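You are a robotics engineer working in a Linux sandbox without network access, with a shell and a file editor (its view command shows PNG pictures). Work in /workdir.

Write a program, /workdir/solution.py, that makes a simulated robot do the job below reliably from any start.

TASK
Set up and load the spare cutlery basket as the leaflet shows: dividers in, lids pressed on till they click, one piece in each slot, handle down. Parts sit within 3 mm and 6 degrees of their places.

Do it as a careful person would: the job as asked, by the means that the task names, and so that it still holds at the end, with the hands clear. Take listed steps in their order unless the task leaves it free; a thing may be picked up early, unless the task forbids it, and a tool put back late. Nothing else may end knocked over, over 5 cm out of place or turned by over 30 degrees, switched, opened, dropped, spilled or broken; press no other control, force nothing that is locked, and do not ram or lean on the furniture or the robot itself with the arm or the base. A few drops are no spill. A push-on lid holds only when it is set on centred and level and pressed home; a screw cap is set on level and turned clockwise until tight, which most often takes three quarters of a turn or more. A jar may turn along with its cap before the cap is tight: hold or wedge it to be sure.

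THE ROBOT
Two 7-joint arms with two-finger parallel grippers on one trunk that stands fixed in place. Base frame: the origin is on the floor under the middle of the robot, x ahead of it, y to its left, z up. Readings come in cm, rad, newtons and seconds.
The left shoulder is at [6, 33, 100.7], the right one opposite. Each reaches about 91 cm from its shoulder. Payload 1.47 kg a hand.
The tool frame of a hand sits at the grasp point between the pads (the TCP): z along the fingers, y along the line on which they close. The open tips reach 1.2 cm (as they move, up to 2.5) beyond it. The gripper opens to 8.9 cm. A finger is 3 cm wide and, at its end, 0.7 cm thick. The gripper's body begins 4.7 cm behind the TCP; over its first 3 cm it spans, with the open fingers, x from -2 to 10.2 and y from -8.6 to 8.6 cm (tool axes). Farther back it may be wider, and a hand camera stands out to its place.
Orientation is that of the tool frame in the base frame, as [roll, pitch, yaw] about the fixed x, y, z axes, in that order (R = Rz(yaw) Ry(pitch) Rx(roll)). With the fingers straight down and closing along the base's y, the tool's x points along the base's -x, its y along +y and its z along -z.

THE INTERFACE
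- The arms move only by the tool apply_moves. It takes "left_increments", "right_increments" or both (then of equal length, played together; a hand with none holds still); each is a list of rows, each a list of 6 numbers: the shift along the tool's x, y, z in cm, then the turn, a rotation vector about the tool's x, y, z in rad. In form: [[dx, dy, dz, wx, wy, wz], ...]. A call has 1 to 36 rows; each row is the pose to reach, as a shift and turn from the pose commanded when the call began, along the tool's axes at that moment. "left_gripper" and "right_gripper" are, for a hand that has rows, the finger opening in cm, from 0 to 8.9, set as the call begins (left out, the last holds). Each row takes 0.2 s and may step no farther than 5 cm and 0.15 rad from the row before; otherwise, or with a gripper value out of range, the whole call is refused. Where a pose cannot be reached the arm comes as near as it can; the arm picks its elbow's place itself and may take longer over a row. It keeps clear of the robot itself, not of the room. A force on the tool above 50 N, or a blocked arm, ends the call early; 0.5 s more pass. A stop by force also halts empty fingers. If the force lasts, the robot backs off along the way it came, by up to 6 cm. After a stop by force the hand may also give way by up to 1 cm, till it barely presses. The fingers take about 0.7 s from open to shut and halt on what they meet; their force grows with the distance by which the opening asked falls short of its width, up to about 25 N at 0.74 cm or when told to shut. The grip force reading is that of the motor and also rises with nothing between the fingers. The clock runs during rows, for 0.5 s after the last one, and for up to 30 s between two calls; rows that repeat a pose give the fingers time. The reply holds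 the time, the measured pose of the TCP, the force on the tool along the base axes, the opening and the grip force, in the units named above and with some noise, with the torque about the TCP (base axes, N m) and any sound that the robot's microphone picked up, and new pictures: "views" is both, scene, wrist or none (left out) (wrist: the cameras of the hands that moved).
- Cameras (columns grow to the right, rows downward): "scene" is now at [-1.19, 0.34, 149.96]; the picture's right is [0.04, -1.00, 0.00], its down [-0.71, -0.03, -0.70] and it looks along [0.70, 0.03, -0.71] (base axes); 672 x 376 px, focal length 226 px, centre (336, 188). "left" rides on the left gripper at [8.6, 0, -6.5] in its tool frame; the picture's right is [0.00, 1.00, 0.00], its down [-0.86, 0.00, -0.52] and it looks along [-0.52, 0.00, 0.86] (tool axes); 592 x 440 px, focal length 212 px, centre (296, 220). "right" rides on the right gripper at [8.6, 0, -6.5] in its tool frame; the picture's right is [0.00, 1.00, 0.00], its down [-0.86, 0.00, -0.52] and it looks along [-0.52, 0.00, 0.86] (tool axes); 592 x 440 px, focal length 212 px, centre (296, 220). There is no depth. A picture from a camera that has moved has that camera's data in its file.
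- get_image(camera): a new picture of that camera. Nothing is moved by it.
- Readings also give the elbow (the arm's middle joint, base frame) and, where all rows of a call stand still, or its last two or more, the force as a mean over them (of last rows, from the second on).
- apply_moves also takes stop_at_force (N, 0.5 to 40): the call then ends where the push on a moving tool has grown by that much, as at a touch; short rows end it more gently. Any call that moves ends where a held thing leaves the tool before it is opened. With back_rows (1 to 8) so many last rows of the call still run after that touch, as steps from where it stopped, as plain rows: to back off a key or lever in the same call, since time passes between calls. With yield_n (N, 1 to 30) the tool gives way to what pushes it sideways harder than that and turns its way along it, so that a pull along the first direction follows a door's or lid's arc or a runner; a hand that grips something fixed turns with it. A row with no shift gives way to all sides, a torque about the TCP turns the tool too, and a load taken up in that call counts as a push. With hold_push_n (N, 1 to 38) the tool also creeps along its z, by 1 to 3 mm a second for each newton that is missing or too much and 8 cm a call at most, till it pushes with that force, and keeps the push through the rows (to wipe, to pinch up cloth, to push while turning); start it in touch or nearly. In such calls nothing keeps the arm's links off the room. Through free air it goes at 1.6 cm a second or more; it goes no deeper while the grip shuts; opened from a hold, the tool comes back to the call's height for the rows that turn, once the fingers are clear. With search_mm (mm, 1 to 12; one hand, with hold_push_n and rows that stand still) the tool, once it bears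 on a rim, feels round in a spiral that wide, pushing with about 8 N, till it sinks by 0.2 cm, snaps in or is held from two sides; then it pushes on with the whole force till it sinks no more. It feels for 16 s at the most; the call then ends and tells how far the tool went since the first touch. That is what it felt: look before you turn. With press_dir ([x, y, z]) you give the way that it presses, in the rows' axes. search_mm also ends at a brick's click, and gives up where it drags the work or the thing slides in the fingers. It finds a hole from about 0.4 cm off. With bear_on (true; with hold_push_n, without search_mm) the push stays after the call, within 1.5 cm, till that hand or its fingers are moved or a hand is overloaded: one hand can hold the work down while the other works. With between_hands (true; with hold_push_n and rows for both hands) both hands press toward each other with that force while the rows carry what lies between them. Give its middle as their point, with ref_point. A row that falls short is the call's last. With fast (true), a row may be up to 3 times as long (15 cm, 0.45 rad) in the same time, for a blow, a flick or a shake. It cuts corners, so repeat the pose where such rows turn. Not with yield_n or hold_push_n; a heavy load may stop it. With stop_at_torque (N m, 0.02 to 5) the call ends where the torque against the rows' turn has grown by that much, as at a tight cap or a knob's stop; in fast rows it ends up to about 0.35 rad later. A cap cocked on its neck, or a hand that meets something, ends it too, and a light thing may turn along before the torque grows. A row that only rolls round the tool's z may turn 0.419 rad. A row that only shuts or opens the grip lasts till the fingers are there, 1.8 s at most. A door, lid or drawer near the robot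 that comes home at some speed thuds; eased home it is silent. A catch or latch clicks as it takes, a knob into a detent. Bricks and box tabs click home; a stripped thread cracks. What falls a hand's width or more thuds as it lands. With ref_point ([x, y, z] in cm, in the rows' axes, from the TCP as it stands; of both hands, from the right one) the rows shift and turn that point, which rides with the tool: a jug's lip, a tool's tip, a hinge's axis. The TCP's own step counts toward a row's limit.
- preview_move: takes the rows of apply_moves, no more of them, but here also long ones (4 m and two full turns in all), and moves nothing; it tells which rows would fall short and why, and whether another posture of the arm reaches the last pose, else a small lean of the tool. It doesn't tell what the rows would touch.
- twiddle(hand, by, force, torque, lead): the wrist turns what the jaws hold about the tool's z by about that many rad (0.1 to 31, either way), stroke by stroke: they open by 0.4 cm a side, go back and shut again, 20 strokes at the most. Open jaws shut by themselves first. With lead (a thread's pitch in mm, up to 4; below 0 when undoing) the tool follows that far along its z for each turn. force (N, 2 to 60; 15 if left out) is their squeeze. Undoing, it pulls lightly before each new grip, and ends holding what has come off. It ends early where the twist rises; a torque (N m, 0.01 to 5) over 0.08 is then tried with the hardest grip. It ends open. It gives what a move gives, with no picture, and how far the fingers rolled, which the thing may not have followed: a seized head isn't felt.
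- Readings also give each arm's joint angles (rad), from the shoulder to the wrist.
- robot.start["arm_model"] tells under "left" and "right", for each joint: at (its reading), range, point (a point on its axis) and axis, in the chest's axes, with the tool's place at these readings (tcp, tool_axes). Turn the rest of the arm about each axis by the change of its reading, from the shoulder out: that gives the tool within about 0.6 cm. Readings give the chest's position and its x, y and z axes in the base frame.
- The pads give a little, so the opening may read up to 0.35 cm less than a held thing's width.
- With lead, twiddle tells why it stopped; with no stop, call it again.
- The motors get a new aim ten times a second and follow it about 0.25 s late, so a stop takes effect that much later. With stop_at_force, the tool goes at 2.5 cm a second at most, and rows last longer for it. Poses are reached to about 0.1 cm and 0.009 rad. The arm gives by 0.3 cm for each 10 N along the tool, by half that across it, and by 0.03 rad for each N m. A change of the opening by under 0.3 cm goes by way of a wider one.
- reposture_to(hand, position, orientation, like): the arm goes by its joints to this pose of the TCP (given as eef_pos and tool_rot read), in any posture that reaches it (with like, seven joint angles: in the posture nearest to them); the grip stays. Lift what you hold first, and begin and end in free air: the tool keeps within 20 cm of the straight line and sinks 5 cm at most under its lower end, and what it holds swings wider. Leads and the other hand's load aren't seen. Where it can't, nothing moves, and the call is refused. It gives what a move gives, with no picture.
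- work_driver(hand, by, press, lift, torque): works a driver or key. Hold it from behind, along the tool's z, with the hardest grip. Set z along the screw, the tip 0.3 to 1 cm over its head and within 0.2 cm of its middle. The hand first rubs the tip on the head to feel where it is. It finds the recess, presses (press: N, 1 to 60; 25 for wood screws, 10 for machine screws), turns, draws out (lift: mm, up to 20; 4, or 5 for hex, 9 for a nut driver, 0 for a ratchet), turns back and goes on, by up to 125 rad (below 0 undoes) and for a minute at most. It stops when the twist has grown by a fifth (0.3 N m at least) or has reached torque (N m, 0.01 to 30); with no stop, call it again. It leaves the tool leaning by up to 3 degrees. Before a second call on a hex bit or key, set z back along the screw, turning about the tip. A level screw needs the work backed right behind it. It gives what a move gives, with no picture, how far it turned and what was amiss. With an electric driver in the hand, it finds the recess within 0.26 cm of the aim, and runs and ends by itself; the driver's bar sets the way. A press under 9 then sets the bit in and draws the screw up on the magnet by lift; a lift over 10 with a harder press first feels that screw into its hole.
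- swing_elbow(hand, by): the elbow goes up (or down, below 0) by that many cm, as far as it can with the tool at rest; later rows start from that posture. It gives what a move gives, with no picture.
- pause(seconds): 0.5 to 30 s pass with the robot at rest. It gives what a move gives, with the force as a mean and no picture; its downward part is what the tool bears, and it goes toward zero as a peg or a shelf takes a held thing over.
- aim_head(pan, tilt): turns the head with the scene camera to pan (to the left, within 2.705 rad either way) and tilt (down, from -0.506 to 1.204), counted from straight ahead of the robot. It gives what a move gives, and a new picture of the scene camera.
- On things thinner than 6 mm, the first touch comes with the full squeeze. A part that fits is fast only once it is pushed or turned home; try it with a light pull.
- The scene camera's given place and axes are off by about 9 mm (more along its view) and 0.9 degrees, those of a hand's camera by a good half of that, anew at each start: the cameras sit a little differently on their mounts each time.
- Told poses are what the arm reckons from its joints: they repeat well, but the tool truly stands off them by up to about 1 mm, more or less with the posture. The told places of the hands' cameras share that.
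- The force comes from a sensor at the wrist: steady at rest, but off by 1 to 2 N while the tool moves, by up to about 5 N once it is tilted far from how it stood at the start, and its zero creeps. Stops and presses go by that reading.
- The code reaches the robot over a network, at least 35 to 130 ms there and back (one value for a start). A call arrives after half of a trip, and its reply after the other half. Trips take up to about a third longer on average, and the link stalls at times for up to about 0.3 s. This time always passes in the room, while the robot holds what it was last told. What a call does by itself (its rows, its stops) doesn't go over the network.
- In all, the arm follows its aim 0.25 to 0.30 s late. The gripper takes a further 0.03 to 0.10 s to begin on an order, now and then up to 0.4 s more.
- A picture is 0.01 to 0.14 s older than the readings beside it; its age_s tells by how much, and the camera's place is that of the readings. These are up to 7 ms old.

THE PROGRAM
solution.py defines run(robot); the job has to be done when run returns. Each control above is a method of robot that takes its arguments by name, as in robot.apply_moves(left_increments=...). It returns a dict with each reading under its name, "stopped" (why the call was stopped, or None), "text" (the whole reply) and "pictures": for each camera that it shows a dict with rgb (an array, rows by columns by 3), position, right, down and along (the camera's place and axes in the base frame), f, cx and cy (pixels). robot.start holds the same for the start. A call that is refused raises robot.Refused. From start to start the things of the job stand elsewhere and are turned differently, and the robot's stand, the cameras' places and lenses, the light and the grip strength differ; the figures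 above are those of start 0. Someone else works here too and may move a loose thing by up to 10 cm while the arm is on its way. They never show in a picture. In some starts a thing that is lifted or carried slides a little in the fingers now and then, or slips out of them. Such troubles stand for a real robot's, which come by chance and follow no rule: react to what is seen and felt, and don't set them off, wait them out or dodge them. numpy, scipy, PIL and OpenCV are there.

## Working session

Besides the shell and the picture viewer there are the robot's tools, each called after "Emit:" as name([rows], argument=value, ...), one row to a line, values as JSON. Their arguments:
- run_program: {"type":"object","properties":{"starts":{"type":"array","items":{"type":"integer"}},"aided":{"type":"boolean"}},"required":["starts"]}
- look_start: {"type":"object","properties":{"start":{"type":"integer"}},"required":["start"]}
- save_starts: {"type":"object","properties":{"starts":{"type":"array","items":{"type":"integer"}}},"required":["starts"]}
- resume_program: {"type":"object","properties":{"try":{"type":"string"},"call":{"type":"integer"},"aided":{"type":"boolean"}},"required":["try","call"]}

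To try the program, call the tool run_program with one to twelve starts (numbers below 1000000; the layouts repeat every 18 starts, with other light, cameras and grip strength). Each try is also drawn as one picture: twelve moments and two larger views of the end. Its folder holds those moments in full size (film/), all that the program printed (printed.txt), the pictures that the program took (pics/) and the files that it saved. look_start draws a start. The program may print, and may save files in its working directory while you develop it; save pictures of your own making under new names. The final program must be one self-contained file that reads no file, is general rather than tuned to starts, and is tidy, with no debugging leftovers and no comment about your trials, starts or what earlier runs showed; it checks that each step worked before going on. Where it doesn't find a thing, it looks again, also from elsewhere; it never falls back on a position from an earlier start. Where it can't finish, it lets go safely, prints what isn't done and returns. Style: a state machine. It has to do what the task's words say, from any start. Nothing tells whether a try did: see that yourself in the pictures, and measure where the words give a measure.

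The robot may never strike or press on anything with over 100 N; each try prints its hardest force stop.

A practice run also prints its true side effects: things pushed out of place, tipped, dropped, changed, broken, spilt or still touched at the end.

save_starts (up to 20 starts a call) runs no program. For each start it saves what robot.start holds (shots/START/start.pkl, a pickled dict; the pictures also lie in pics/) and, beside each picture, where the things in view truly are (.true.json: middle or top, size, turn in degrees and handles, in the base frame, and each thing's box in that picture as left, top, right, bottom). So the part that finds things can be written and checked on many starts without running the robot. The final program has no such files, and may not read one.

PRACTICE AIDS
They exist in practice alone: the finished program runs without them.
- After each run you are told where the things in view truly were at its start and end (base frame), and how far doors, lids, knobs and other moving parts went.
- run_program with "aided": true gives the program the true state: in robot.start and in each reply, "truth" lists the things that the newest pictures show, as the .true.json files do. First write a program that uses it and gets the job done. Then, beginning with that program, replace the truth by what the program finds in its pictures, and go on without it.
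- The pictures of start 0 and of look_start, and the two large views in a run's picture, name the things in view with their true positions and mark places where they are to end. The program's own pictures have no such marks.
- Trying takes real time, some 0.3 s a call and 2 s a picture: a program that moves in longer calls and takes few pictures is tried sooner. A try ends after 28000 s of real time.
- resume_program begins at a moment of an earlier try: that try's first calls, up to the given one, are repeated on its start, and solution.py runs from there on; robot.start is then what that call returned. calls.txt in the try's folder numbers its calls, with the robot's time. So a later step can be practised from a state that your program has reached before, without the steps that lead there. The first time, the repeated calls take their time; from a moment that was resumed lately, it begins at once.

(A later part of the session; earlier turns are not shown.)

```bash
cd /workdir/runs/004_start6; ls . pics | head -120 | tr '\n' ' '; cut -c1-330 printed.txt | head -70
```

```text
.: calls.txt film film.png pics printed.txt s001_b.pkl s002_b.pkl s003_b.pkl s004_b.pkl s005_b.pkl s006_b.pkl s007_b.pkl s008_top.pkl s009_top.pkl s010_top.pkl s011_top.pkl s012_top.pkl s013_div.pkl s014_lid.pkl s015_lid.pkl s016_cut.pkl s017_cut.pkl s018_cut.pkl s019_cut.pkl s020_divside.pkl s021_divside.pkl s022_lidside.pkl s023_grip.pkl s024_grip.pkl s025_grip.pkl s026_grip.pkl solution.py  pics: 000_left.json 000_left.png 000_right.json 000_right.png 000_scene.json 000_scene.png 005_right.json 005_right.png 007_right.json 007_right.png 009_right.json 009_right.png 012_right.json 012_right.png 014_right.json 014_right.png 016_right.json 016_right.png 018_right.json 018_right.png 020_right.json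 020_right.png 022_right.json 022_right.png 024_right.json 024_right.png 027_right.json 027_right.png 029_right.json 029_right.png 031_right.json 031_right.png 033_right.json 033_right.png 035_right.json 035_right.png 037_right.json 037_right.png 039_right.json 039_right.png 043_right.json 043_right.png 045_right.json 045_right.png 051_right.json 051_right.png 054_right.json 054_right.png 058_right.json 058_right.png 063_left.json 063_left.png 066_left.json 066_left.png 067_scene.json 067_scene.png 068_right.json 068_right.png left -> [ 35.  45. 110.] err [ 0.01 -0.07 -0.05] [-0.09 -0.11 -0.09] F [0.0, -0.1, -0.1] w 8.88 t 2.4
right -> [ 45. -15. 102.] err [ 0.08 -0.12  0.02] [-0.03 -0.    0.02] F [1.0, -0.7, 0.0] w 8.88 t 3.1
right -> [60.  -5.5 98. ] err [ 0.02 -0.06  0.05] [-0.03 -0.    0.09] F [0.3, -0.6, 0.8] w 8.88 t 5.1
right -> [62.  -5.5 89. ] err [-0.01 -0.08 -0.03] [0.09 0.   0.09] F [0.1, -0.1, 0.4] w 8.88 t 6.5
right -> [ 60.  -11.5  92. ] err [-0.1   0.08 -0.04] [-0.07 -0.06  0.03] F [-0.1, -0.3, 0.1] w 8.88 t 9.2
SHORT ['time: 11.4', 'right hand out of reach, approached as far as the arm can: row 4 (row 4: joint 7 at its end (1 is at the shoulder); short by 0.7 cm and 0.14 rad)', "right joints allow a turn about the tool's z of: [6.109, 0.0]"] {'stopped': None, 'time': 11.4, 'right hand out of reach, approached as far as the arm can': 'r
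right -> [60.  -7.5 90. ] err [-0.05 -2.64  1.36] [  0.14   0.06 -32.9 ] F [0.0, -0.3, 0.3] w 8.88 t 11.4
SHORT ['time: 12.2', 'right hand out of reach, approached as far as the arm can: row 1 (row 1: joint 7 at its end (1 is at the shoulder); short by 0.6 cm and 0.122 rad)', "right joints allow a turn about the tool's z of: [6.109, 0.0]"] {'stopped': None, 'time': 12.2, 'right hand out of reach, approached as far as the arm can': '
right -> [60.  -5.5 96. ] err [-0.04 -4.66 -4.67] [  0.11   0.11 -77.9 ] F [-0.2, -0.3, 0.3] w 8.88 t 12.2
SHORT ['time: 13.0', 'right hand out of reach, approached as far as the arm can: row 1 (row 1: joint 7 at its end (1 is at the shoulder); short by 0.4 cm and 0.122 rad)', "right joints allow a turn about the tool's z of: [6.109, 0.0]"] {'stopped': None, 'time': 13.0, 'right hand out of reach, approached as far as the arm can': '
right -> [60.  -5.5 96. ] err [-0.04 -4.66 -4.67] [ 7.000e-02  1.600e-01 -1.219e+02] F [-0.2, -0.3, 0.3] w 8.88 t 13.0
time: 13.0
left_eef_pos: [35.03, 45.01, 109.96]
left_tool_rot: [3.141, 0.0, -3.141]
left_wrist_force: [0.0, 0.1, -0.1]
left_torque: [0.0, -0.01, 0.0]
left_gripper_width: 8.88
left_gripper_force: 0.0
left_joint angles: [0.794, -0.864, -0.703, 2.124, -0.52, 1.723, -2.937]
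left_elbow: [-5.38, 49.42, 122.79]
right_eef_pos: [59.96, -10.16, 91.33]
right_tool_rot: [3.14, 0.002, -2.145]
right_wrist_force: [-0.2, -0.3, 0.3]
right_torque: [0.03, -0.03, -0.01]
right_gripper_width: 8.88
right_gripper_force: 0.0
right_joint angles: [-0.461, 1.513, 1.915, 1.52, -1.527, 1.915, -3.06]
right_elbow: [34.3, -41.5, 104.08]
right hand out of reach, approached as far as the arm can: row 1 (row 1: joint 7 at its end (1 is at the shoulder); short by 0.4 cm and 0.122 rad)
right joints allow a turn about the tool's z of: [6.109, 0.0]
chest position: [-0.02, 0.01, 100.7]
chest axes: [[1.0, 0.0, 0.0], [0.0, 1.0, 0.0], [0.0, 0.0, 1.0]]
head pan, tilt: [-0.138, 0.942]
SHORT ['time: 13.8', 'right hand out of reach, approached as far as the arm can: row 1 (row 1: joint 7 at its end (1 is at the shoulder); short by 0.3 cm and 0.122 rad)', "right joints allow a turn about the tool's z of: [6.109, 0.0]"] {'stopped': None, 'time': 13.8, 'right hand out of reach, approached as far as the arm can': '
right -> [60.  -5.5 89. ] err [-0.04 -4.66  2.33] [ 7.000e-02  1.600e-01 -1.229e+02] F [0.1, -0.3, 0.5] w 8.88 t 13.8
SHORT ['time: 14.7', 'right hand out of reach, approached as far as the arm can: row 1 (row 1: joint 7 at its end (1 is at the shoulder); short by 0.5 cm and 0.122 rad)', "right joints allow a turn about the tool's z of: [6.109, 0.0]"] {'stopped': None, 'time': 14.7, 'right hand out of reach, approached as far as the arm can': '
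right -> [55.98 -5.5  98.  ] err [ 3.98 -4.66 -6.67] [  33.17   18.17 -119.35] F [-0.1, -0.4, 0.4] w 8.88 t 14.7
SHORT ['time: 15.5', 'right hand out of reach, approached as far as the arm can: row 1 (row 1: joint 7 at its end (1 is at the shoulder); short by 0.4 cm and 0.122 rad)', "right joints allow a turn about the tool's z of: [6.109, 0.0]"] {'stopped': None, 'time': 15.5, 'right hand out of reach, approached as far as the arm can': '
right -> [55.98 -5.5  87.  ] err [ 3.98 -4.66  4.33] [  33.17   18.17 -119.35] F [0.1, -0.3, 0.4] w 8.88 t 15.5
SHORT ['time: 16.3', 'right hand out of reach, approached as far as the arm can: row 1 (row 1: joint 7 at its end (1 is at the shoulder); short by 0.6 cm and 0.122 rad)', "right joints allow a turn about the tool's z of: [6.109, 0.0]"] {'stopped': None, 'time': 16.3, 'right hand out of reach, approached as far as the arm can': '
right -> [55.98  0.5  87.  ] err [  3.98 -10.66   4.33] [  33.17   18.17 -119.35] F [0.1, -0.2, 0.4] w 8.88 t 16.3
SHORT ['time: 17.1', 'right hand out of reach, approached as far as the arm can: row 1 (row 1: joint 7 at its end (1 is at the shoulder); short by 0.5 cm and 0.122 rad)', "right joints allow a turn about the tool's z of: [6.109, 0.0]"] {'stopped': None, 'time': 17.1, 'right hand out of reach, approached as far as the arm can': '
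right -> [ 50.98 -11.5   87.  ] err [8.98 1.34 4.33] [  33.17   18.17 -119.35] F [0.1, -0.2, 0.4] w 8.88 t 17.1
SHORT ['time: 17.9', 'right hand out of reach, approached as far as the arm can: row 1 (row 1: joint 7 at its end (1 is at the shoulder); short by 0.2 cm and 0.122 rad)', "right joints allow a turn about the tool's z of: [6.109, 0.0]"] {'stopped': None, 'time': 17.9, 'right hand out of reach, approached as far as the arm can': '
right -> [ 60.98 -11.5   87.  ] err [-1.02  1.34  4.33] [  33.17   18.17 -119.35] F [0.0, -0.3, 0.5] w 8.88 t 17.9
SHORT ['time: 18.8', 'right hand out of reach, approached as far as the arm can: row 1 (row 1: joint 7 at its end (1 is at the shoulder); short by 1.2 cm and 0.122 rad)', "right joints allow a turn about the tool's z of: [6.109, 0.0]"] {'stopped': None, 'time': 18.8, 'right hand out of reach, approached as far as the arm can': '
right -> [38.98 -5.5  87.  ] err [20.98 -4.66  4.33] [  33.17   18.17 -119.35] F [0.0, -0.2, 0.4] w 8.88 t 18.8
SHORT ['time: 19.6', 'right hand out of reach, approached as far as the arm can: row 1 (row 1: joint 7 at its end (1 is at the shoulder); short by 1.4 cm and 0.122 rad)', "right joints allow a turn about the tool's z of: [6.109, 0.0]"] {'stopped': None, 'time': 19.6, 'right hand out of reach, approached as far as the arm can': '
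right -> [ 38.98 -25.5   87.  ] err [20.98 15.34  4.33] [  33.17   18.17 -119.35] F [-0.1, -0.3, 0.5] w 8.88 t 19.6
SHORT ['time: 20.4', 'right hand out of reach, approached as far as the arm can: row 1 (row 1: joint 7 at its end (1 is at the shoulder); short by 1.5 cm and 0.122 rad)', "right joints allow a turn about the tool's z of: [6.109, 0.0]"] {'stopped': None, 'time': 20.4, 'right hand out of reach, approached as far as the arm can': '
right -> [ 37.98 -25.5   81.  ] err [21.98 15.34 10.33] [  33.17   18.17 -119.35] F [0.1, -0.3, 0.5] w 8.88 t 20.4
SHORT ['time: 21.2', 'right hand out of reach, approached as far as the arm can: row 1 (row 1: joint 7 at its end (1 is at the shoulder); short by 1.1 cm and 0.122 rad)', "right joints allow a turn about the tool's z of: [6.109, 0.0]"] {'stopped': None, 'time': 21.2, 'right hand out of reach, approached as far as the arm can': '
right -> [ 51.98 -29.5   87.  ] err [ 7.98 19.34  4.33] [  33.17   18.17 -119.35] F [-0.2, -0.2, 0.4] w 8.88 t 21.2
SHORT ['time: 22.0', 'right hand out of reach, approached as far as the arm can: row 1 (row 1: joint 7 at its end (1 is at the shoulder); short by 1.5 cm and 0.122 rad)', "right joints allow a turn about the tool's z of: [6.109, 0.0]"] {'stopped': None, 'time': 22.0, 'right hand out of reach, approached as far as the arm can': '
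right -> [ 51.98 -35.5   81.  ] err [ 7.98 25.34 10.33] [  33.17   18.17 -119.35] F [0.2, -0.2, 0.4] w 8.88 t 22.0
SHORT ['time: 23.0', 'right hand out of reach, approached as far as the arm can: row 1 (row 1: joint 7 at its end (1 is at the shoulder); short by 1.2 cm and 0.105 rad)', "right joints allow a turn about the tool's z of: [6.109, 0.0]"] {'stopped': None, 'time': 23.0, 'right hand out of reach, approached as far as the arm can': '
right -> [ 51.98 -35.5   94.  ] err [ 7.85 25.13 -2.65] [  33.06   17.72 -119.08] F [0.7, -0.7, 0.3] w 8.88 t 23.0
SHORT ['time: 23.7', 'right hand out of reach, approached as far as the arm can: row 1 (row 1: joint 7 at its end (1 is at the shoulder); short by 1.7 cm and 0.122 rad)', "right joints allow a turn about the tool's z of: [6.109, 0.0]"] {'stopped': None, 'time': 23.7, 'right hand out of reach, approached as far as the arm can': '
right -> [53.98 21.5  94.  ] err [  5.82 -31.83  -2.63] [  33.04   17.73 -119.03] F [-0.4, -0.3, 0.2] w 8.88 t 23.7
SHORT ['time: 24.5', 'right hand out of reach, approached as far as the arm can: row 1 (row 1: joint 7 at its end (1 is at the shoulder); short by 1.8 cm and 0.122 rad)', "right joints allow a turn about the tool's z of: [6.109, 0.0]"] {'stopped': None, 'time': 24.5, 'right hand out of reach, approached as far as the arm can': '
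right -> [53.98 21.5  82.  ] err [  5.82 -31.82   9.37] [  33.04   17.73 -119.03] F [-0.5, -0.3, 0.0] w 8.88 t 24.5
SHORT ['time: 25.4', 'right hand out of reach, approached as far as the arm can: row 1 (row 1: joint 7 at its end (1 is at the shoulder); short by 1.7 cm and 0.122 rad)', "right joints allow a turn about the tool's z of: [6.109, 0.0]"] {'stopped': None, 'time': 25.4, 'right hand out of reach, approached as far as the arm can': '
right -> [53.98 21.5  94.  ] err [  5.82 -31.83  -2.63] [  33.04   17.73 -119.03] F [-0.5, -0.2, 0.4] w 8.88 t 25.4
SHORT ['time: 26.1', 'right hand out of reach, approached as far as the arm can: row 1 (row 1: joint 7 at its end (1 is at the shoulder); short by 1.4 cm and 0.122 rad)', "right joints allow a turn about the tool's z of: [6.109, 0.0]"] {'stopped': None, 'time': 26.1, 'right hand out of reach, approached as far as the arm can': '
right -> [ 38.98 -25.5   94.  ] err [20.82 15.18 -2.63] [  33.04   17.73 -119.03] F [-0.3, -0.3, 0.3] w 8.88 t 26.1
{'stopped': None, 'text': 'right hand would fall short: row 2, 3 (row 2: joint 7 at its end (1 is at the shoulder); short by 49.6 cm and 0.0 rad; another posture of the arm reaches the last pose)', 'right hand would fall short': 'row 2, 3 (row 2: joint 7 at its end (1 is at the shoulder); short by 49.6 cm and 0.0 rad; another po
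SHORT ['time: 26.9', 'right hand out of reach, approached as far as the arm can: row 1 (row 1: joint 7 at its end (1 is at the shoulder); short by 1.8 cm and 0.052 rad)', "right joints allow a turn about the tool's z of: [6.109, 0.0]"] {'stopped': None, 'time': 26.9, 'right hand out of reach, approached as far as the arm can': '
right -> [ 43.  -25.5  95. ] err [16.02 14.47 -3.61] [ -0.1   -0.37 -31.7 ] F [0.1, -0.6, 0.2] w 8.88 t 26.9
SHORT ['time: 27.7', 'right hand out of reach, approached as far as the arm can: row 1 (row 1: joint 7 at its end (1 is at the shoulder); short by 2.1 cm and 0.07 rad)', "right joints allow a turn about the tool's z of: [6.109, 0.0]"] {'stopped': None, 'time': 27.7, 'right hand out of reach, approached as far as the arm can': 'r
right -> [ 43.  -17.5  86. ] err [15.57  6.25  5.25] [ -0.1   -0.37 -31.18] F [-0.3, -0.2, 0.3] w 8.88 t 27.7
```

```bash
cd /workdir; cat > dev/base0.py <<'EOF'
import numpy as np, time, pickle
from scipy.spatial.transform import Rotation as Rot
from PIL import Image

DOWN = np.array([[-1.,0,0],[0,1,0],[0,0,-1]])
FLIP = np.array([[1.,0,0],[0,-1,0],[0,0,-1]])
def rx(a): return Rot.from_euler('x',a,degrees=True).as_matrix()
def ry(a): return Rot.from_euler('y',a,degrees=True).as_matrix()
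def rz(a): return Rot.from_euler('z',a,degrees=True).as_matrix()
def rod(a,t):
    K=np.array([[0,-a[2],a[1]],[a[2],0,-a[0]],[-a[1],a[0],0]])
    return np.eye(3)+np.sin(t)*K+(1-np.cos(t))*K@K
class Kin:
    def __init__(s,start,h):
        m=start['arm_model'][h]; o=np.array(start['chest position']); s.h=h
        s.q0=np.array(m['at']); s.P=np.array(m['point'])+o; s.A=np.array(m['axis']); s.A/=np.linalg.norm(s.A,axis=1)[:,None]
        s.tcp=np.array(m['tcp'])+o; s.R0=np.array(m['tool_axes']).T; s.rng=np.array(m['range'])
    def fk(s,q):
        R=np.eye(3); t=np.zeros(3); P=[];A=[]
        for i in range(7):
            P.append(R@s.P[i]+t); A.append(R@s.A[i])
            r=rod(s.A[i],q[i]-s.q0[i]); t=t+R@(s.P[i]-r@s.P[i]); R=R@r
        return R@s.tcp+t,R@s.R0,np.array(P),np.array(A)
    def ik(s,p,R,q,it=100):
        q=np.array(q,float)
        for k in range(it):
            pp,RR,P,A=s.fk(q)
            e=np.r_[p-pp,20*Rot.from_matrix(R@RR.T).as_rotvec()]
            if np.linalg.norm(e)<0.02: break
            J=np.r_[np.cross(A,pp-P).T,20*A.T]
            dq=J.T@np.linalg.solve(J@J.T+1.0*np.eye(6),e)
            q=np.clip(q+dq*min(1,0.3/np.abs(dq).max()),s.rng[:,0]+.02,s.rng[:,1]-.02)
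        return q,np.linalg.norm(e)
    def natural(s,p,R):
        b=None
        for q7 in (-2.3,-0.8,0.8,2.3):
            for q6 in (1.2,0.2):
                q,e=s.ik(np.array(p,float),R,[0,.3,0,1.6,0,q6,q7])
                c=e*100+abs(q[2])+.5*abs(q[4])+.3*abs(q[6])
                if b is None or c<b[0]: b=(c,q,e)
        return b[1],b[2]

class Rig:
    def __init__(s, robot):
        s.r=robot; s.last=robot.start
        s.cmd={h:s.pose(h) for h in ('left','right')}
        s.kin={h:Kin(robot.start,h) for h in ('left','right')} if 'arm_model' in robot.start else None
    def pose(s,h):
        return np.array(s.last[h+'_eef_pos'],float), Rot.from_euler('xyz',s.last[h+'_tool_rot']).as_matrix()
    def extra(s):
        return [l for l in s.last['text'].split('\n') if not l.startswith(('left_','right_','chest','head','time','right joints','left joints'))]
    def rows(s,h,p,R,step=3.0,turn=0.12,n=None):
        p0,R0=s.cmd[h]
        d=R0.T@(np.array(p,float)-p0); w=Rot.from_matrix(R0.T@R).as_rotvec()
        if n is None: n=max(1,int(np.ceil(max(np.linalg.norm(d)/step,np.linalg.norm(w)/turn))))
        return [list(d*k/n)+list(w*k/n) for k in range(1,n+1)]
    def report(s,h,p,R,tag='->'):
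        pp,RR=s.pose(h)
        print(h[0],tag,np.round(p,2),'err',np.round(pp-p,2),np.round(np.degrees(Rot.from_matrix(RR@R.T).as_rotvec()),1),'F',s.last[h+'_wrist_force'],'w',s.last[h+'_gripper_width'],'q',np.round(s.last[h+'_joint angles'],1).tolist(),'t',s.last['time'],*s.extra())
    def rep(s,h,p,R):
        p=np.array(p,float)
        q,e=s.kin[h].natural(p,R)
        try:
            s.last=s.r.reposture_to(hand=h,position=list(p),orientation=list(Rot.from_matrix(R).as_euler('xyz')),like=list(q))
            s.cmd[h]=(p,R)
        except s.r.Refused as ex:
            print('REFUSED',ex,q,e)
        s.report(h,p,R,'rep')
    def go(s,h,p,R=None,grip=None,step=3.0,turn=0.12,hold=0,views=None,**kw):
        if R is None: R=s.cmd[h][1]
        p=np.array(p,float)
        rows=s.rows(h,p,R,step,turn)
        while len(rows)+hold>36:
            k=min(30,len(rows)-1)
            p0,R0=s.cmd[h]; r=np.array(rows[k-1])
            s.go(h,p0+R0@r[:3],R0@Rot.from_rotvec(r[3:]).as_matrix(),grip,step*1.001,turn*1.001,**kw)
            if s.bad: return s.last
            rows=s.rows(h,p,R,step,turn)
        rows+= [rows[-1]]*hold
        a={h+'_increments':rows}
        if grip is not None: a[h+'_gripper']=grip
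        if views: a['views']=views
        s.last=s.r.apply_moves(**a,**kw)
        s.bad=bool(s.last['stopped']) or 'out of reach' in s.last['text']
        s.cmd[h]=s.pose(h) if s.bad or 'hold_push_n' in kw else (p,R)
        s.report(h,p,R)
        return s.last
    def cam_at(s,h,c,R,**kw):
        return s.go(h,np.array(c)-R@np.array([8.6,0,-6.5]),R,**kw)
    def pic(s,cam):
        r=s.r.get_image(camera=cam)
        return r['pictures'][cam]
    def shot(s,cam,tag):
        p=s.pic(cam); s.n=getattr(s,'n',0)+1
        d=dict(p); d['tag']=tag; d['cam']=cam
        for h in ('left','right'): d[h]=s.pose(h); d[h+'_w']=s.last[h+'_gripper_width']
        pickle.dump(d,open(f's{s.n:03d}_{tag}.pkl','wb'))
        return p
EOF
cat dev/base0.py > solution.py; cat >> solution.py <<'EOF'
def run(robot):
    g=Rig(robot)
    X,Y=43.0,-5.5
    g.go('left',[35,45,110],DOWN)
    h='right'
    BX=X+16.2
    g.rep(h,[50,-15,102],rz(-20)@DOWN)
    g.go(h,[BX,Y,98],DOWN); g.shot(h,'b')
    g.go(h,[BX+2,Y,89],DOWN); g.shot(h,'b')
    g.go(h,[BX,Y+6,92],rz(-45)@DOWN); g.shot(h,'b')
    g.go(h,[BX,Y-2,90],rz(-90)@DOWN); g.shot(h,'b')
    g.go(h,[BX,Y,96],rz(-135)@DOWN); g.shot(h,'b')
    F=FLIP
    g.go(h,[BX,Y,96],F); g.shot(h,'b')
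    g.go(h,[BX,Y,89],F); g.shot(h,'b')
    T=ry(-31)@F
    g.cam_at(h,[BX,Y,108],T); g.shot(h,'top')
    g.cam_at(h,[BX,Y,97],T); g.shot(h,'top')
    g.cam_at(h,[BX,Y+6,97],T); g.shot(h,'top')
    g.cam_at(h,[BX-5,Y-6,97],T); g.shot(h,'top')
    g.cam_at(h,[BX+5,Y-6,97],T); g.shot(h,'top')
    g.cam_at(h,[X,Y,97],T); g.shot(h,'div')
    g.cam_at(h,[X,Y-18,97],T); g.shot(h,'lid')
    g.cam_at(h,[X-2,Y-16,91],T); g.shot(h,'lid')
    g.cam_at(h,[X+13,Y-24,97],T); g.shot(h,'cut')
    g.cam_at(h,[X+13,Y-30,91],T); g.shot(h,'cut')
    g.cam_at(h,[X+13,Y-30,104],T)
    g.go(h,[X,Y-20,100],rz(100)@DOWN)
    g.go(h,[X,Y-8,88],rz(90)@DOWN); g.shot(h,'divside')
    g.go(h,[X,Y-12,86],rz(90)@ry(-40)@DOWN); g.shot(h,'divside')
    g.go(h,[X,Y-12,100],rz(90)@DOWN)
    g.rep(h,[52,-15,105],ry(-90)@FLIP)
    g.go(h,[52,-2,105],ry(-90)@FLIP,grip=1.6)
    g.rep('left',[52,20,112],rz(-90)@ry(-40)@DOWN); g.shot('left','grip')
    g.go('left',[47,10,108],rz(-90)@ry(-50)@DOWN); g.shot('left','grip')
    g.go(h,[52,-2,105],rx(90)@ry(-90)@FLIP,grip=1.6); g.shot('left','grip')
    g.go(h,[52,-2,105],rx(90)@ry(-90)@FLIP,grip=3,hold=3); g.shot('left','grip')
    g.go(h,[52,-2,105],rx(90)@ry(-90)@FLIP,grip=8.9,hold=4); g.shot('left','grip')
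    g.shot('scene','grip');g.shot('right','grip')
    g.go(h,[45,-30,105],ry(-90)@FLIP)
    h='left'
    g.rep(h,[50,25,104],T)
    g.cam_at(h,[X+15,Y+27,104],T); g.shot(h,'cut')
    g.cam_at(h,[X+15,Y+27,92],T); g.shot(h,'cut')
    g.cam_at(h,[X-2,Y+18,91],T); g.shot(h,'lid')
    g.cam_at(h,[X-2,Y+27,104],T)
    g.rep(h,[X-2,Y+18,95],DOWN)
    g.go(h,[X-4,Y+18,81],ry(-40)@DOWN); g.shot(h,'lidside')
    g.go(h,[X-6,Y+24,79],ry(-55)@DOWN); g.shot(h,'lidside')
    g.go(h,[X-2,Y+18,100],DOWN)
EOF
```

```text
(no output)
```

Emit:
run_program(starts=[6], aided=true)

```text
start 6: the program ran to its end; ended at 89 s after 72 calls; force stops 0; side effects: none; picture: runs/005_start6/film.png
truly, at the start (base frame, cm): basket divider middle [43.0, -0.3, 78.4], turned -90.0 degrees; basket divider middle [43.0, -5.5, 78.4], turned -90.0 degrees; basket divider middle [43.0, -10.7, 78.4], turned -90.0 degrees; dinner fork middle [58.3, 36.0, 76.2], turned -90.0 degrees; dinner fork middle [58.3, 31.6, 76.2], turned -90.0 degrees; dinner fork middle [58.3, 27.2, 76.2], turned -90.0 degrees; soup spoon middle [58.0, 22.4, 76.1], turned -90.0 degrees; soup spoon middle [58.0, 17.3, 76.1], turned -90.0 degrees; soup spoon middle [58.0, 12.2, 76.1], turned -90.0 degrees; cake fork middle [56.1, -23.8, 76.2], turned -90.0 degrees; cake fork middle [56.1, -28.2, 76.2], turned -90.0 degrees; cake fork middle [56.1, -32.6, 76.2], turned -90.0 degrees; coffee spoon middle [55.9, -37.1, 76.2], turned -90.0 degrees; coffee spoon middle [55.9, -41.5, 76.2], turned -90.0 degrees; coffee spoon middle [55.9, -45.9, 76.2], turned -90.0 degrees; slotted lid middle [42.8, 36.3, 75.9], turned 12.0 degrees
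truly, at the end (base frame, cm): basket divider middle [43.0, -0.3, 78.4], turned -90.0 degrees; basket divider middle [43.0, -5.5, 78.4], turned -90.0 degrees; basket divider middle [43.0, -10.7, 78.4], turned -90.0 degrees; dinner fork middle [58.3, 36.0, 76.2], turned -90.0 degrees; dinner fork middle [58.3, 31.6, 76.2], turned -90.0 degrees; dinner fork middle [58.3, 27.2, 76.2], turned -90.0 degrees; soup spoon middle [58.0, 22.4, 76.1], turned -90.0 degrees; soup spoon middle [58.0, 17.3, 76.1], turned -90.0 degrees; soup spoon middle [58.0, 12.2, 76.1], turned -90.0 degrees; cake fork middle [56.1, -23.8, 76.2], turned -90.0 degrees; cake fork middle [56.1, -28.2, 76.2], turned -90.0 degrees; coffee spoon middle [55.9, -37.1, 76.2], turned -90.0 degrees; coffee spoon middle [55.9, -41.5, 76.2], turned -90.0 degrees; coffee spoon middle [55.9, -45.9, 76.2], turned -90.0 degrees; slotted lid middle [42.8, 36.3, 75.9], turned 12.0 degrees; slotted lid middle [40.5, 12.5, 75.9], turned -4.0 degrees
 47.  10. 108.] err [-0.02  0.02  0.04] [-0.  -0.1  0.2] F [-1.7, -0.6, 0.0] w 8.88 q [0.1, -0.2, 0.0, 2.2, 0.9, 1.2, 1.4] t 57.0
r -> [ 52.  -2. 105.] err [ 0.   -0.03 -0.05] [ 0.1  0.2 -0. ] F [1.4, 0.2, 1.3] w 1.55 q [-0.9, -1.3, 1.7, 2.4, 0.8, -0.4, 2.2] t 60.5
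r -> [ 52.  -2. 105.] err [ 0.   -0.03 -0.06] [ 0.   0.2 -0. ] F [1.3, 0.4, 1.3] w 2.96 q [-0.9, -1.3, 1.7, 2.4, 0.8, -0.4, 2.2] t 62.1
r -> [ 52.  -2. 105.] err [ 0.   -0.03 -0.06] [ 0.   0.2 -0. ] F [1.2, 0.4, 1.2] w 8.88 q [-0.9, -1.3, 1.7, 2.4, 0.8, -0.4, 2.2] t 64.3
r -> [ 45. -30. 105.] err [ 1.97  7.88 -0.05] [25.4  0.3 -0.2] F [0.8, 0.5, 1.3] w 8.88 q [-1.8, -0.0, 2.4, 2.9, 0.6, -1.4, 0.4] t 68.9 right hand out of reach, approached as far as the arm can: row 12 (row 12: the arm would meet the robot's body; short by 2.1 cm and 0.105 rad) stops so far: 1 stopped in row 12 (right hand): the arm was blocked (arm near the robot's body); the commanded pose is now the measured one
l rep [ 50.  25. 104.] err [ 0.03 -0.01 -0.02] [-0.   0.1 -0.1] F [1.1, -2.2, -1.4] w 8.88 q [0.3, -0.5, -0.0, 2.5, -0.2, 0.6, 0.4] t 71.0 stops so far: 1
l -> [53.98 21.5  94.  ] err [-0.01 -0.05  0.07] [-0.1  0.1  0.1] F [0.4, -2.0, -1.5] w 8.88 q [0.2, -0.1, 0.1, 2.5, -0.4, 0.3, 0.6] t 72.3 stops so far: 1
l -> [53.98 21.5  82.  ] err [ 0.06 -0.05  0.04] [-0.2  0.   0. ] F [0.4, -2.1, -1.4] w 8.88 q [0.1, 0.2, -0.0, 2.4, -1.4, 0.1, 1.5] t 73.9 stops so far: 1
l -> [36.98 12.5  81.  ] err [-0.01  0.02  0.05] [-0.1  0.   0.1] F [0.7, -2.3, -1.5] w 8.88 q [0.4, -0.1, 0.2, 2.8, -1.5, 0.3, 2.0] t 75.9 stops so far: 1
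l -> [36.98 21.5  94.  ] err [-0.03  0.07 -0.04] [-0.2  0.1  0. ] F [0.7, -2.4, -1.6] w 8.88 q [0.7, -0.8, -0.2, 3.0, -0.7, 0.6, 1.0] t 77.9 stops so far: 1
l rep [41.  12.5 95. ] err [-0.02  0.    0.06] [-0.   0.  -0.2] F [-0.1, 0.1, 0.0] w 8.88 q [0.3, -0.2, 0.2, 2.3, 0.1, 1.0, -2.7] t 82.7 stops so far: 1
l -> [39.  12.5 81. ] err [-0.04  0.03  0.  ] [-0.   0.1 -0.1] F [0.8, -2.7, -2.0] w 8.88 q [-0.8, -0.7, 1.5, 2.9, -0.8, -0.3, -1.4] t 84.7 stops so far: 1
l -> [37.  18.5 79. ] err [ 0.93 -2.7   0.91] [ 0.2  7.  -0.1] F [1.2, -2.6, -1.9] w 8.88 q [-0.9, -1.5, 1.6, 2.9, -0.9, -0.8, -0.9] t 86.5 left hand out of reach, approached as far as the arm can: row 2 (row 2: the arm would meet the robot's body; short by 0.8 cm and 0.035 rad) stops so far: 1
l -> [ 41.   12.5 100. ] err [-0.06  0.07  0.02] [-0.1 -0.3  0.3] F [-0.2, 0.4, 0.0] w 8.88 q [-1.7, -0.9, 1.5, 1.7, -2.3, -1.6, -0.2] t 88.7 stops so far: 1
```

```bash
cd /workdir; cat > dev/pm.py <<'EOF'
import sys,pickle,numpy as np
from PIL import Image, ImageDraw
import argparse
ap=argparse.ArgumentParser(); ap.add_argument('files',nargs='+'); ap.add_argument('-o',default='/workdir/tmp/a.png'); ap.add_argument('-c',type=int,default=3); ap.add_argument('-s',type=float,default=1); ap.add_argument('-g',type=float,default=1); ap.add_argument('--crop')
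a=ap.parse_args()
ims=[]
for f in a.files:
    d=pickle.load(open(f,'rb')); rgb=np.asarray(d['rgb'])
    if a.g!=1: rgb=(255*(rgb/255.)**a.g).astype(np.uint8)
    im=Image.fromarray(rgb)
    if a.crop: im=im.crop(tuple(map(int,a.crop.split(','))))
    im=im.resize((int(im.width*a.s),int(im.height*a.s)),Image.BICUBIC)
    ImageDraw.Draw(im).text((3,3),f.split('/')[-1],fill=(255,255,0)); ims.append(im)
w=max(i.width for i in ims);h=max(i.height for i in ims); c=min(a.c,len(ims))
W=Image.new('RGB',(w*c,h*((len(ims)+c-1)//c)))
for k,i in enumerate(ims): W.paste(i,((k%c)*w,(k//c)*h))
W.save(a.o)
EOF
cd runs/005_start6; cut -c1-200 printed.txt | head -30; ls *.pkl | tr '\n' ' '; python3 ../../dev/pm.py s00[2479]*.pkl s01[357]*.pkl s019*.pkl s02[05]*.pkl s03[01]*.pkl -c 3 -g 0.8
```

```text
l -> [ 35.  45. 110.] err [ 0.01 -0.07 -0.05] [-0.1 -0.1 -0.1] F [0.0, -0.1, -0.1] w 8.88 q [0.8, -0.9, -0.7, 2.1, -0.5, 1.7, -2.9] t 2.4
r rep [ 50. -15. 102.] err [ 0.05 -0.04 -0.02] [-0.1  0.   0.1] F [0.5, -0.5, 0.3] w 8.88 q [0.3, -0.0, 0.1, 1.9, 0.0, 1.3, -2.4] t 4.7
r -> [59.2 -5.5 98. ] err [0.01 0.01 0.11] [ 0.1 -0.2  0.1] F [-0.1, -0.5, 0.8] w 8.88 q [0.3, 0.4, 0.2, 1.4, -0.1, 1.3, -2.6] t 6.2
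r -> [61.2 -5.5 89. ] err [0.04 0.02 0.04] [ 0. -0. -0.] F [-0.1, 0.0, 0.4] w 8.88 q [0.3, 0.6, 0.2, 1.5, -0.1, 1.1, -2.6] t 7.7
r -> [59.2  0.5 92. ] err [ 0.02 -0.08  0.08] [-0.  -0.1 -0.1] F [0.3, -0.6, 0.7] w 8.88 q [0.5, 0.6, 0.1, 1.4, -0.1, 1.2, -1.8] t 9.7
r -> [59.2 -7.5 90. ] err [0.   0.   0.03] [-0.2 -0.  -0.1] F [0.4, -0.2, 0.3] w 8.88 q [0.5, 0.5, -0.1, 1.6, 0.0, 1.1, -1.1] t 11.7
r -> [59.2 -5.5 96. ] err [ 0.01 -0.03 -0.06] [-0.2 -0.2 -0.3] F [0.1, -0.4, 0.3] w 8.88 q [0.6, 0.5, -0.2, 1.5, 0.1, 1.2, -0.4] t 13.7
r -> [59.2 -5.5 96. ] err [-0.01 -0.02 -0.01] [-0.1  0.1  0. ] F [0.0, -0.2, 0.4] w 8.88 q [0.7, 0.5, -0.3, 1.5, 0.1, 1.2, 0.4] t 15.7
r -> [59.2 -5.5 89. ] err [ 0.05 -0.04  0.1 ] [-0.1 -0.   0.1] F [0.1, -0.2, 0.3] w 8.88 q [0.7, 0.5, -0.3, 1.6, 0.2, 1.1, 0.4] t 17.0
r -> [55.18 -5.5  98.  ] err [-0.02 -0.01 -0.02] [-0.2 -0.1  0. ] F [0.7, 0.4, 0.3] w 8.88 q [1.0, 0.0, -0.4, 2.1, -0.5, 0.6, 1.0] t 18.6
r -> [55.18 -5.5  87.  ] err [ 0.02 -0.02  0.04] [-0.2  0.  -0.1] F [0.5, 0.3, 0.9] w 8.88 q [1.0, 0.3, -0.5, 2.2, -0.6, 0.3, 1.1] t 20.0
r -> [55.18  0.5  87.  ] err [-0.06  0.02 -0.02] [-0.2  0.   0.1] F [0.1, 0.3, 0.9] w 8.88 q [1.1, 0.4, -0.4, 2.1, -0.5, 0.4, 1.2] t 21.1
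r -> [ 50.18 -11.5   87.  ] err [-0.07 -0.02 -0.05] [-0.1 -0.1  0.1] F [0.6, 0.0, 1.0] w 8.88 q [1.1, 0.0, -0.6, 2.5, -0.9, 0.2, 1.3] t 22.8
r -> [ 60.18 -11.5   87.  ] err [-0.03 -0.05 -0.06] [-0.2  0.1  0. ] F [0.3, 0.0, 0.9] w 8.88 q [0.8, 0.3, -0.5, 2.2, -0.4, 0.2, 0.8] t 24.3
r -> [38.98 -5.5  87.  ] err [-0.02 -0.04  0.01] [-0.2 -0.2  0. ] F [0.2, 0.3, 0.6] w 8.88 q [1.2, -0.1, -0.5, 2.6, -1.1, 0.5, 1.7] t 26.6
r -> [ 38.98 -23.5   87.  ] err [-0.02  0.01 -0.02] [-0.1  0.   0.2] F [0.7, 0.5, 0.7] w 8.88 q [0.9, -0.6, -0.8, 2.9, -1.4, 0.5, 1.3] t 28.4
r -> [ 36.98 -21.5   81.  ] err [-0.05  0.   -0.08] [-0.2 -0.2  0. ] F [0.3, 0.2, 0.8] w 8.88 q [1.0, -0.3, -0.8, 2.9, -1.8, 0.4, 1.9] t 29.6
r -> [ 51.98 -29.5   87.  ] err [-0.05 -0.07  0.02] [-0.2  0.2  0. ] F [0.6, 0.3, 1.1] w 8.88 q [1.2, -0.1, -1.2, 2.6, -1.0, 0.1, 0.9] t 31.6
r -> [ 51.98 -35.5   81.  ] err [0.   0.07 0.  ] [-0.  0. -0.] F [0.3, 0.4, 0.7] w 8.88 q [-0.1, 0.2, -0.1, 2.7, -0.4, -0.3, 0.2] t 33.6
r -> [ 51.98 -35.5   94.  ] err [-0.02  0.    0.07] [0.2 0.1 0.2] F [0.3, 0.5, 0.8] w 8.88 q [-2.2, 0.5, 2.0, 2.6, -1.0, 0.4, 0.6] t 35.9
r -> [ 43.  -25.5 100. ] err [-0.02  0.04  0.04] [ 0. -0.  0.] F [-0.3, -0.2, 0.0] w 8.88 q [-2.2, 0.4, 2.5, 2.3, -0.3, 1.2, 1.8] t 39.2
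r -> [ 43.  -13.5  88. ] err [ 0.07 -0.03  0.01] [-0.1 -0.1 -0.1] F [0.1, -0.1, 0.3] w 8.88 q [-2.0, 0.1, 2.5, 2.4, -0.0, 0.8, 2.1] t 41.0
r -> [ 43.  -17.5  86. ] err [-0.01  0.03  0.  ] [-0.1 -0.1  0.2] F [0.3, -0.2, 1.1] w 8.88 q [-2.0, 0.1, 2.1, 2.5, 0.9, 0.8, 1.0] t 42.8
r -> [ 43.  -17.5 100. ] err [ 0.03 -0.05  0.05] [ 0.1 -0.  -0.4] F [-0.4, 0.0, 0.4] w 8.88 q [-2.2, 0.3, 2.7, 2.2, -0.1, 1.2, 2.1] t 44.8
r rep [ 52. -15. 105.] err [ 0.   -0.05  0.02] [ 0.  -0.   0.1] F [1.0, 0.4, 1.3] w 8.88 q [-1.1, -1.4, 1.4, 2.8, -0.0, -0.7, 1.4] t 48.2
r -> [ 52.  -2. 105.] err [-0.01 -0.02 -0.02] [0.2 0.  0.2] F [1.3, 0.3, 1.7] w 1.55 q [-0.9, -1.5, 1.5, 2.5, 0.1, -0.3, 1.4] t 49.7
l rep [ 52.  20. 112.] err [ 0.01  0.02 -0.07] [-0.1  0.2  0.1] F [-1.7, -0.5, -0.2] w 8.88 q [0.0, -0.1, -0.1, 1.8, 0.7, 1.5, 1.4] t 55.4
l -> [ 47.  10. 108.] err [-0.02  0.02  0.04] [-0.  -0.1  0.2] F [-1.7, -0.6, 0.0] w 8.88 q [0.1, -0.2, 0.0, 2.2, 0.9, 1.2, 1.4] t 57.0
s001_b.pkl s002_b.pkl s003_b.pkl s004_b.pkl s005_b.pkl s006_b.pkl s007_b.pkl s008_top.pkl s009_top.pkl s010_top.pkl s011_top.pkl s012_top.pkl s013_div.pkl s014_lid.pkl s015_lid.pkl s016_cut.pkl s017_cut.pkl s018_divside.pkl s019_divside.pkl s020_grip.pkl s021_grip.pkl s022_grip.pkl s023_grip.pkl s024_grip.pkl s025_grip.pkl s026_grip.pkl s027_cut.pkl s028_cut.pkl s029_lid.pkl s030_lidside.pkl s031_lidside.pkl 
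```

View /workdir/tmp/a.png

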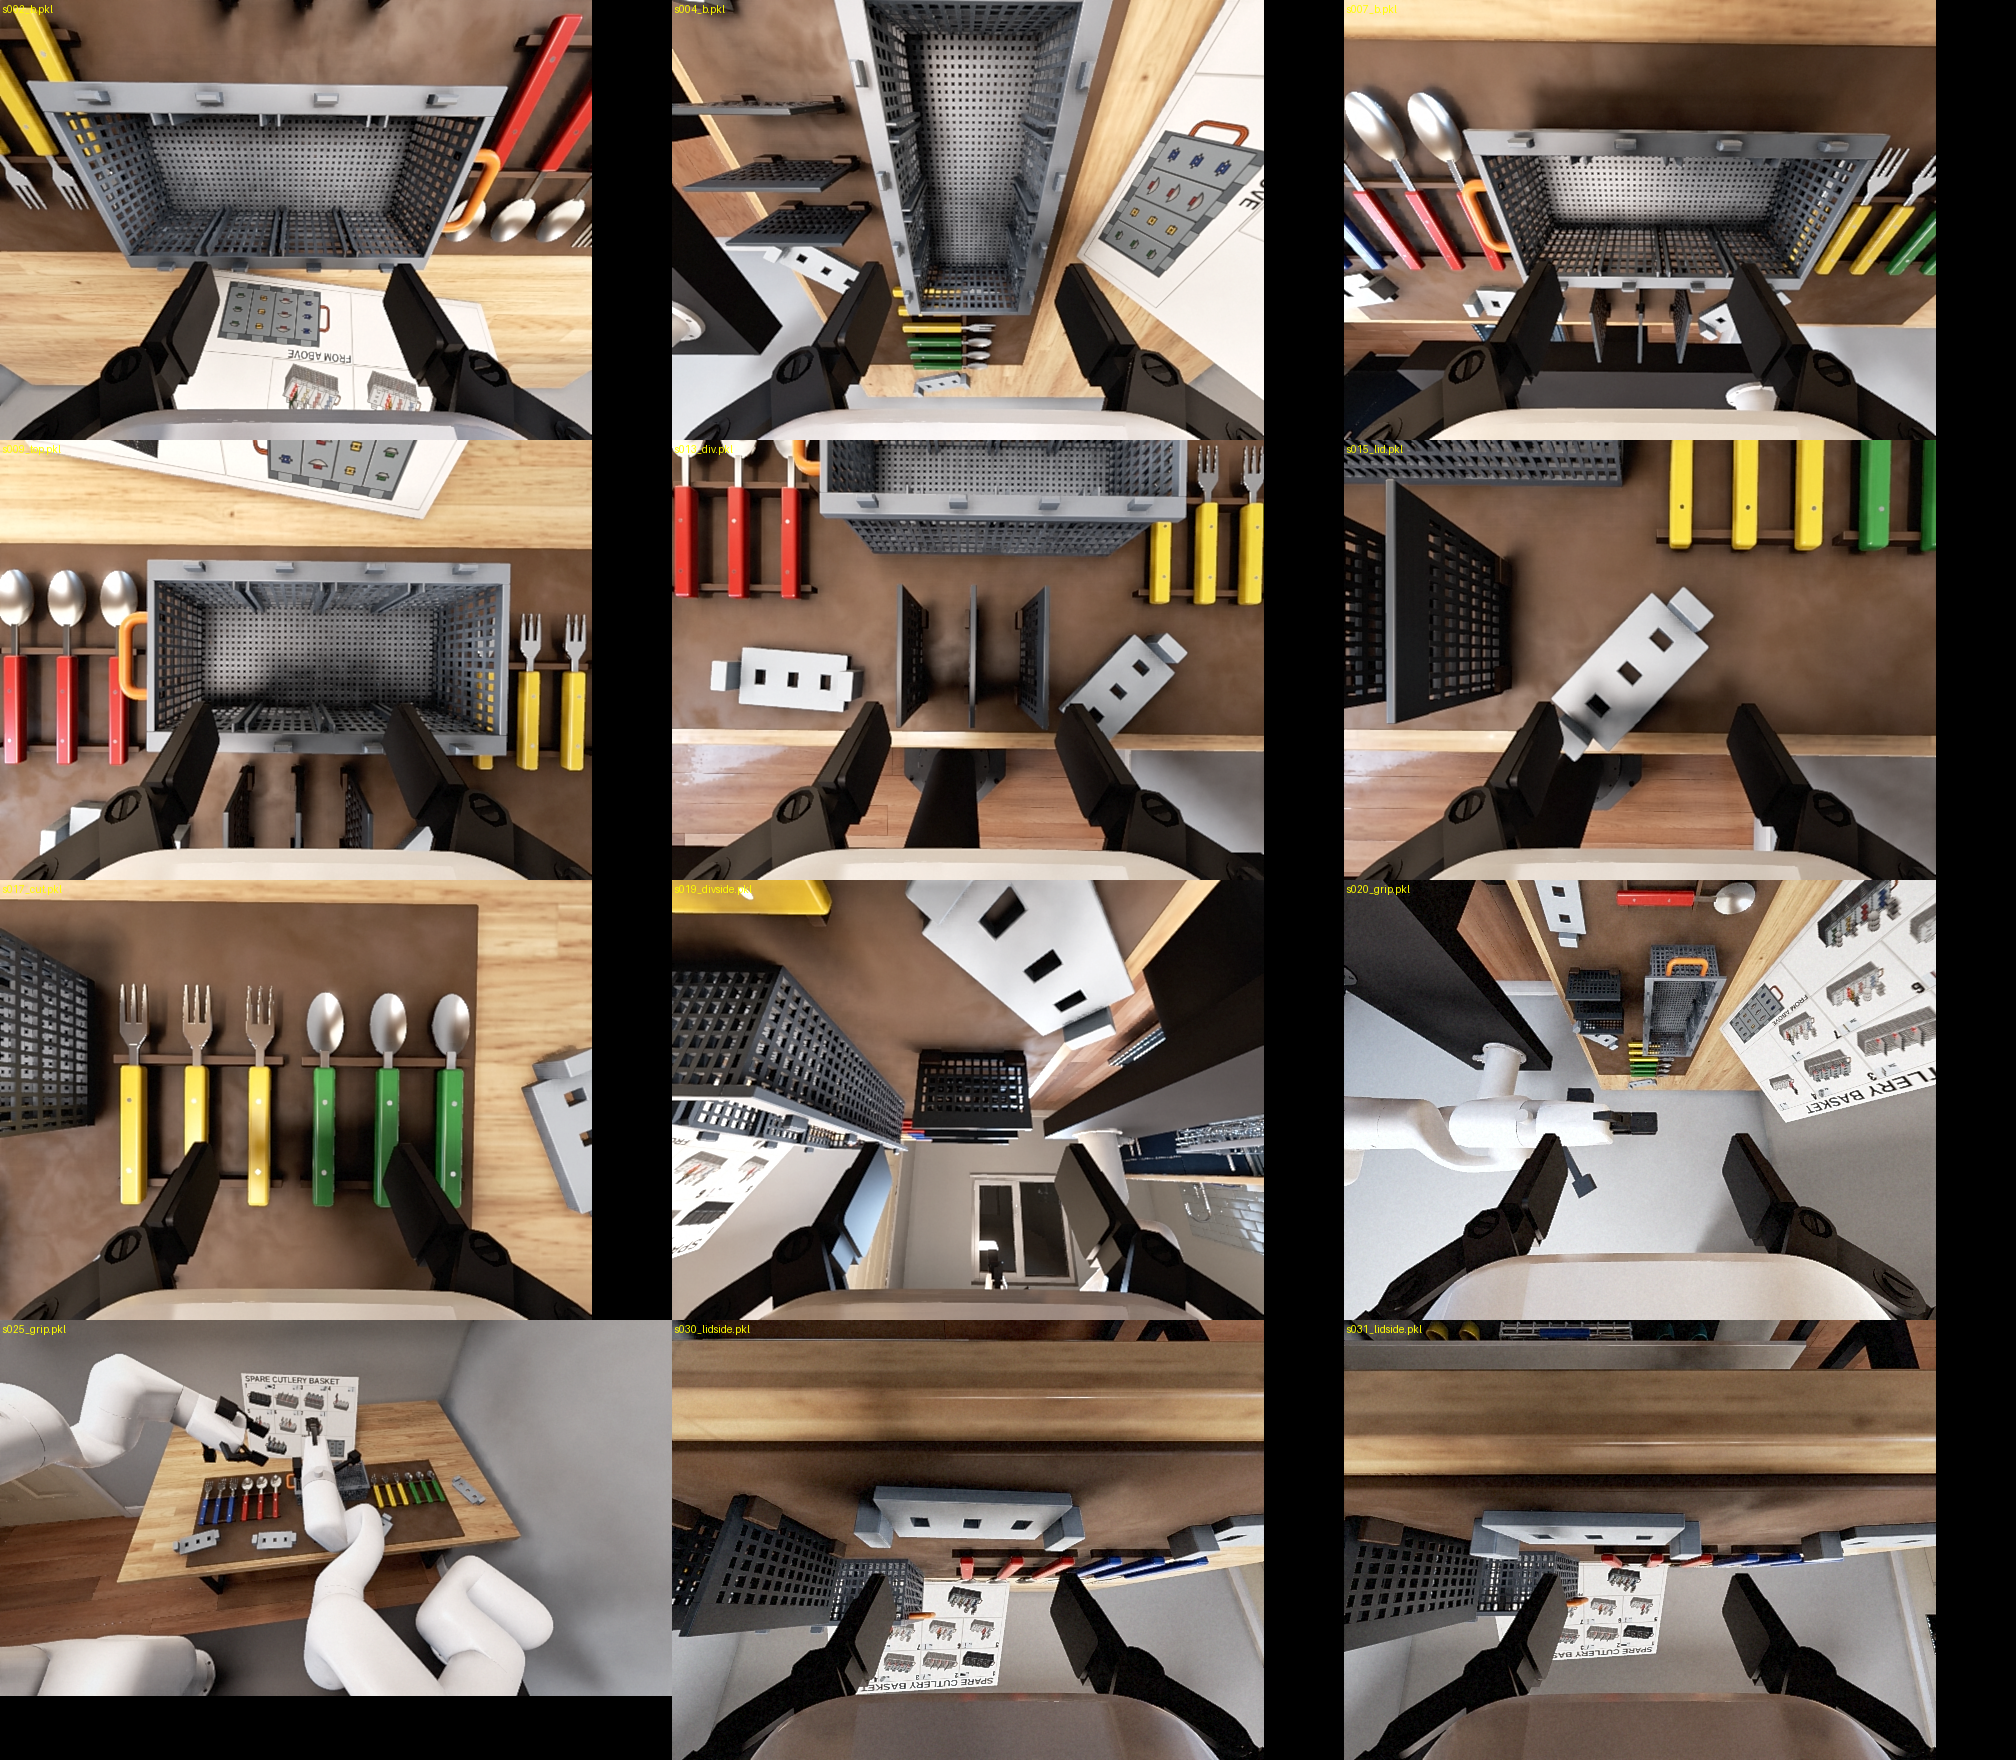

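```bash
cd /workdir/runs/005_start6; python3 ../../dev/pm.py s009*.pkl -s 4 --crop 110,100,530,340 -g 0.8; python3 ../../dev/pm.py s02[123]*.pkl s029*.pkl -s 1.5 -c 2 -o /workdir/tmp/b.png
```

```text
(no output)
```

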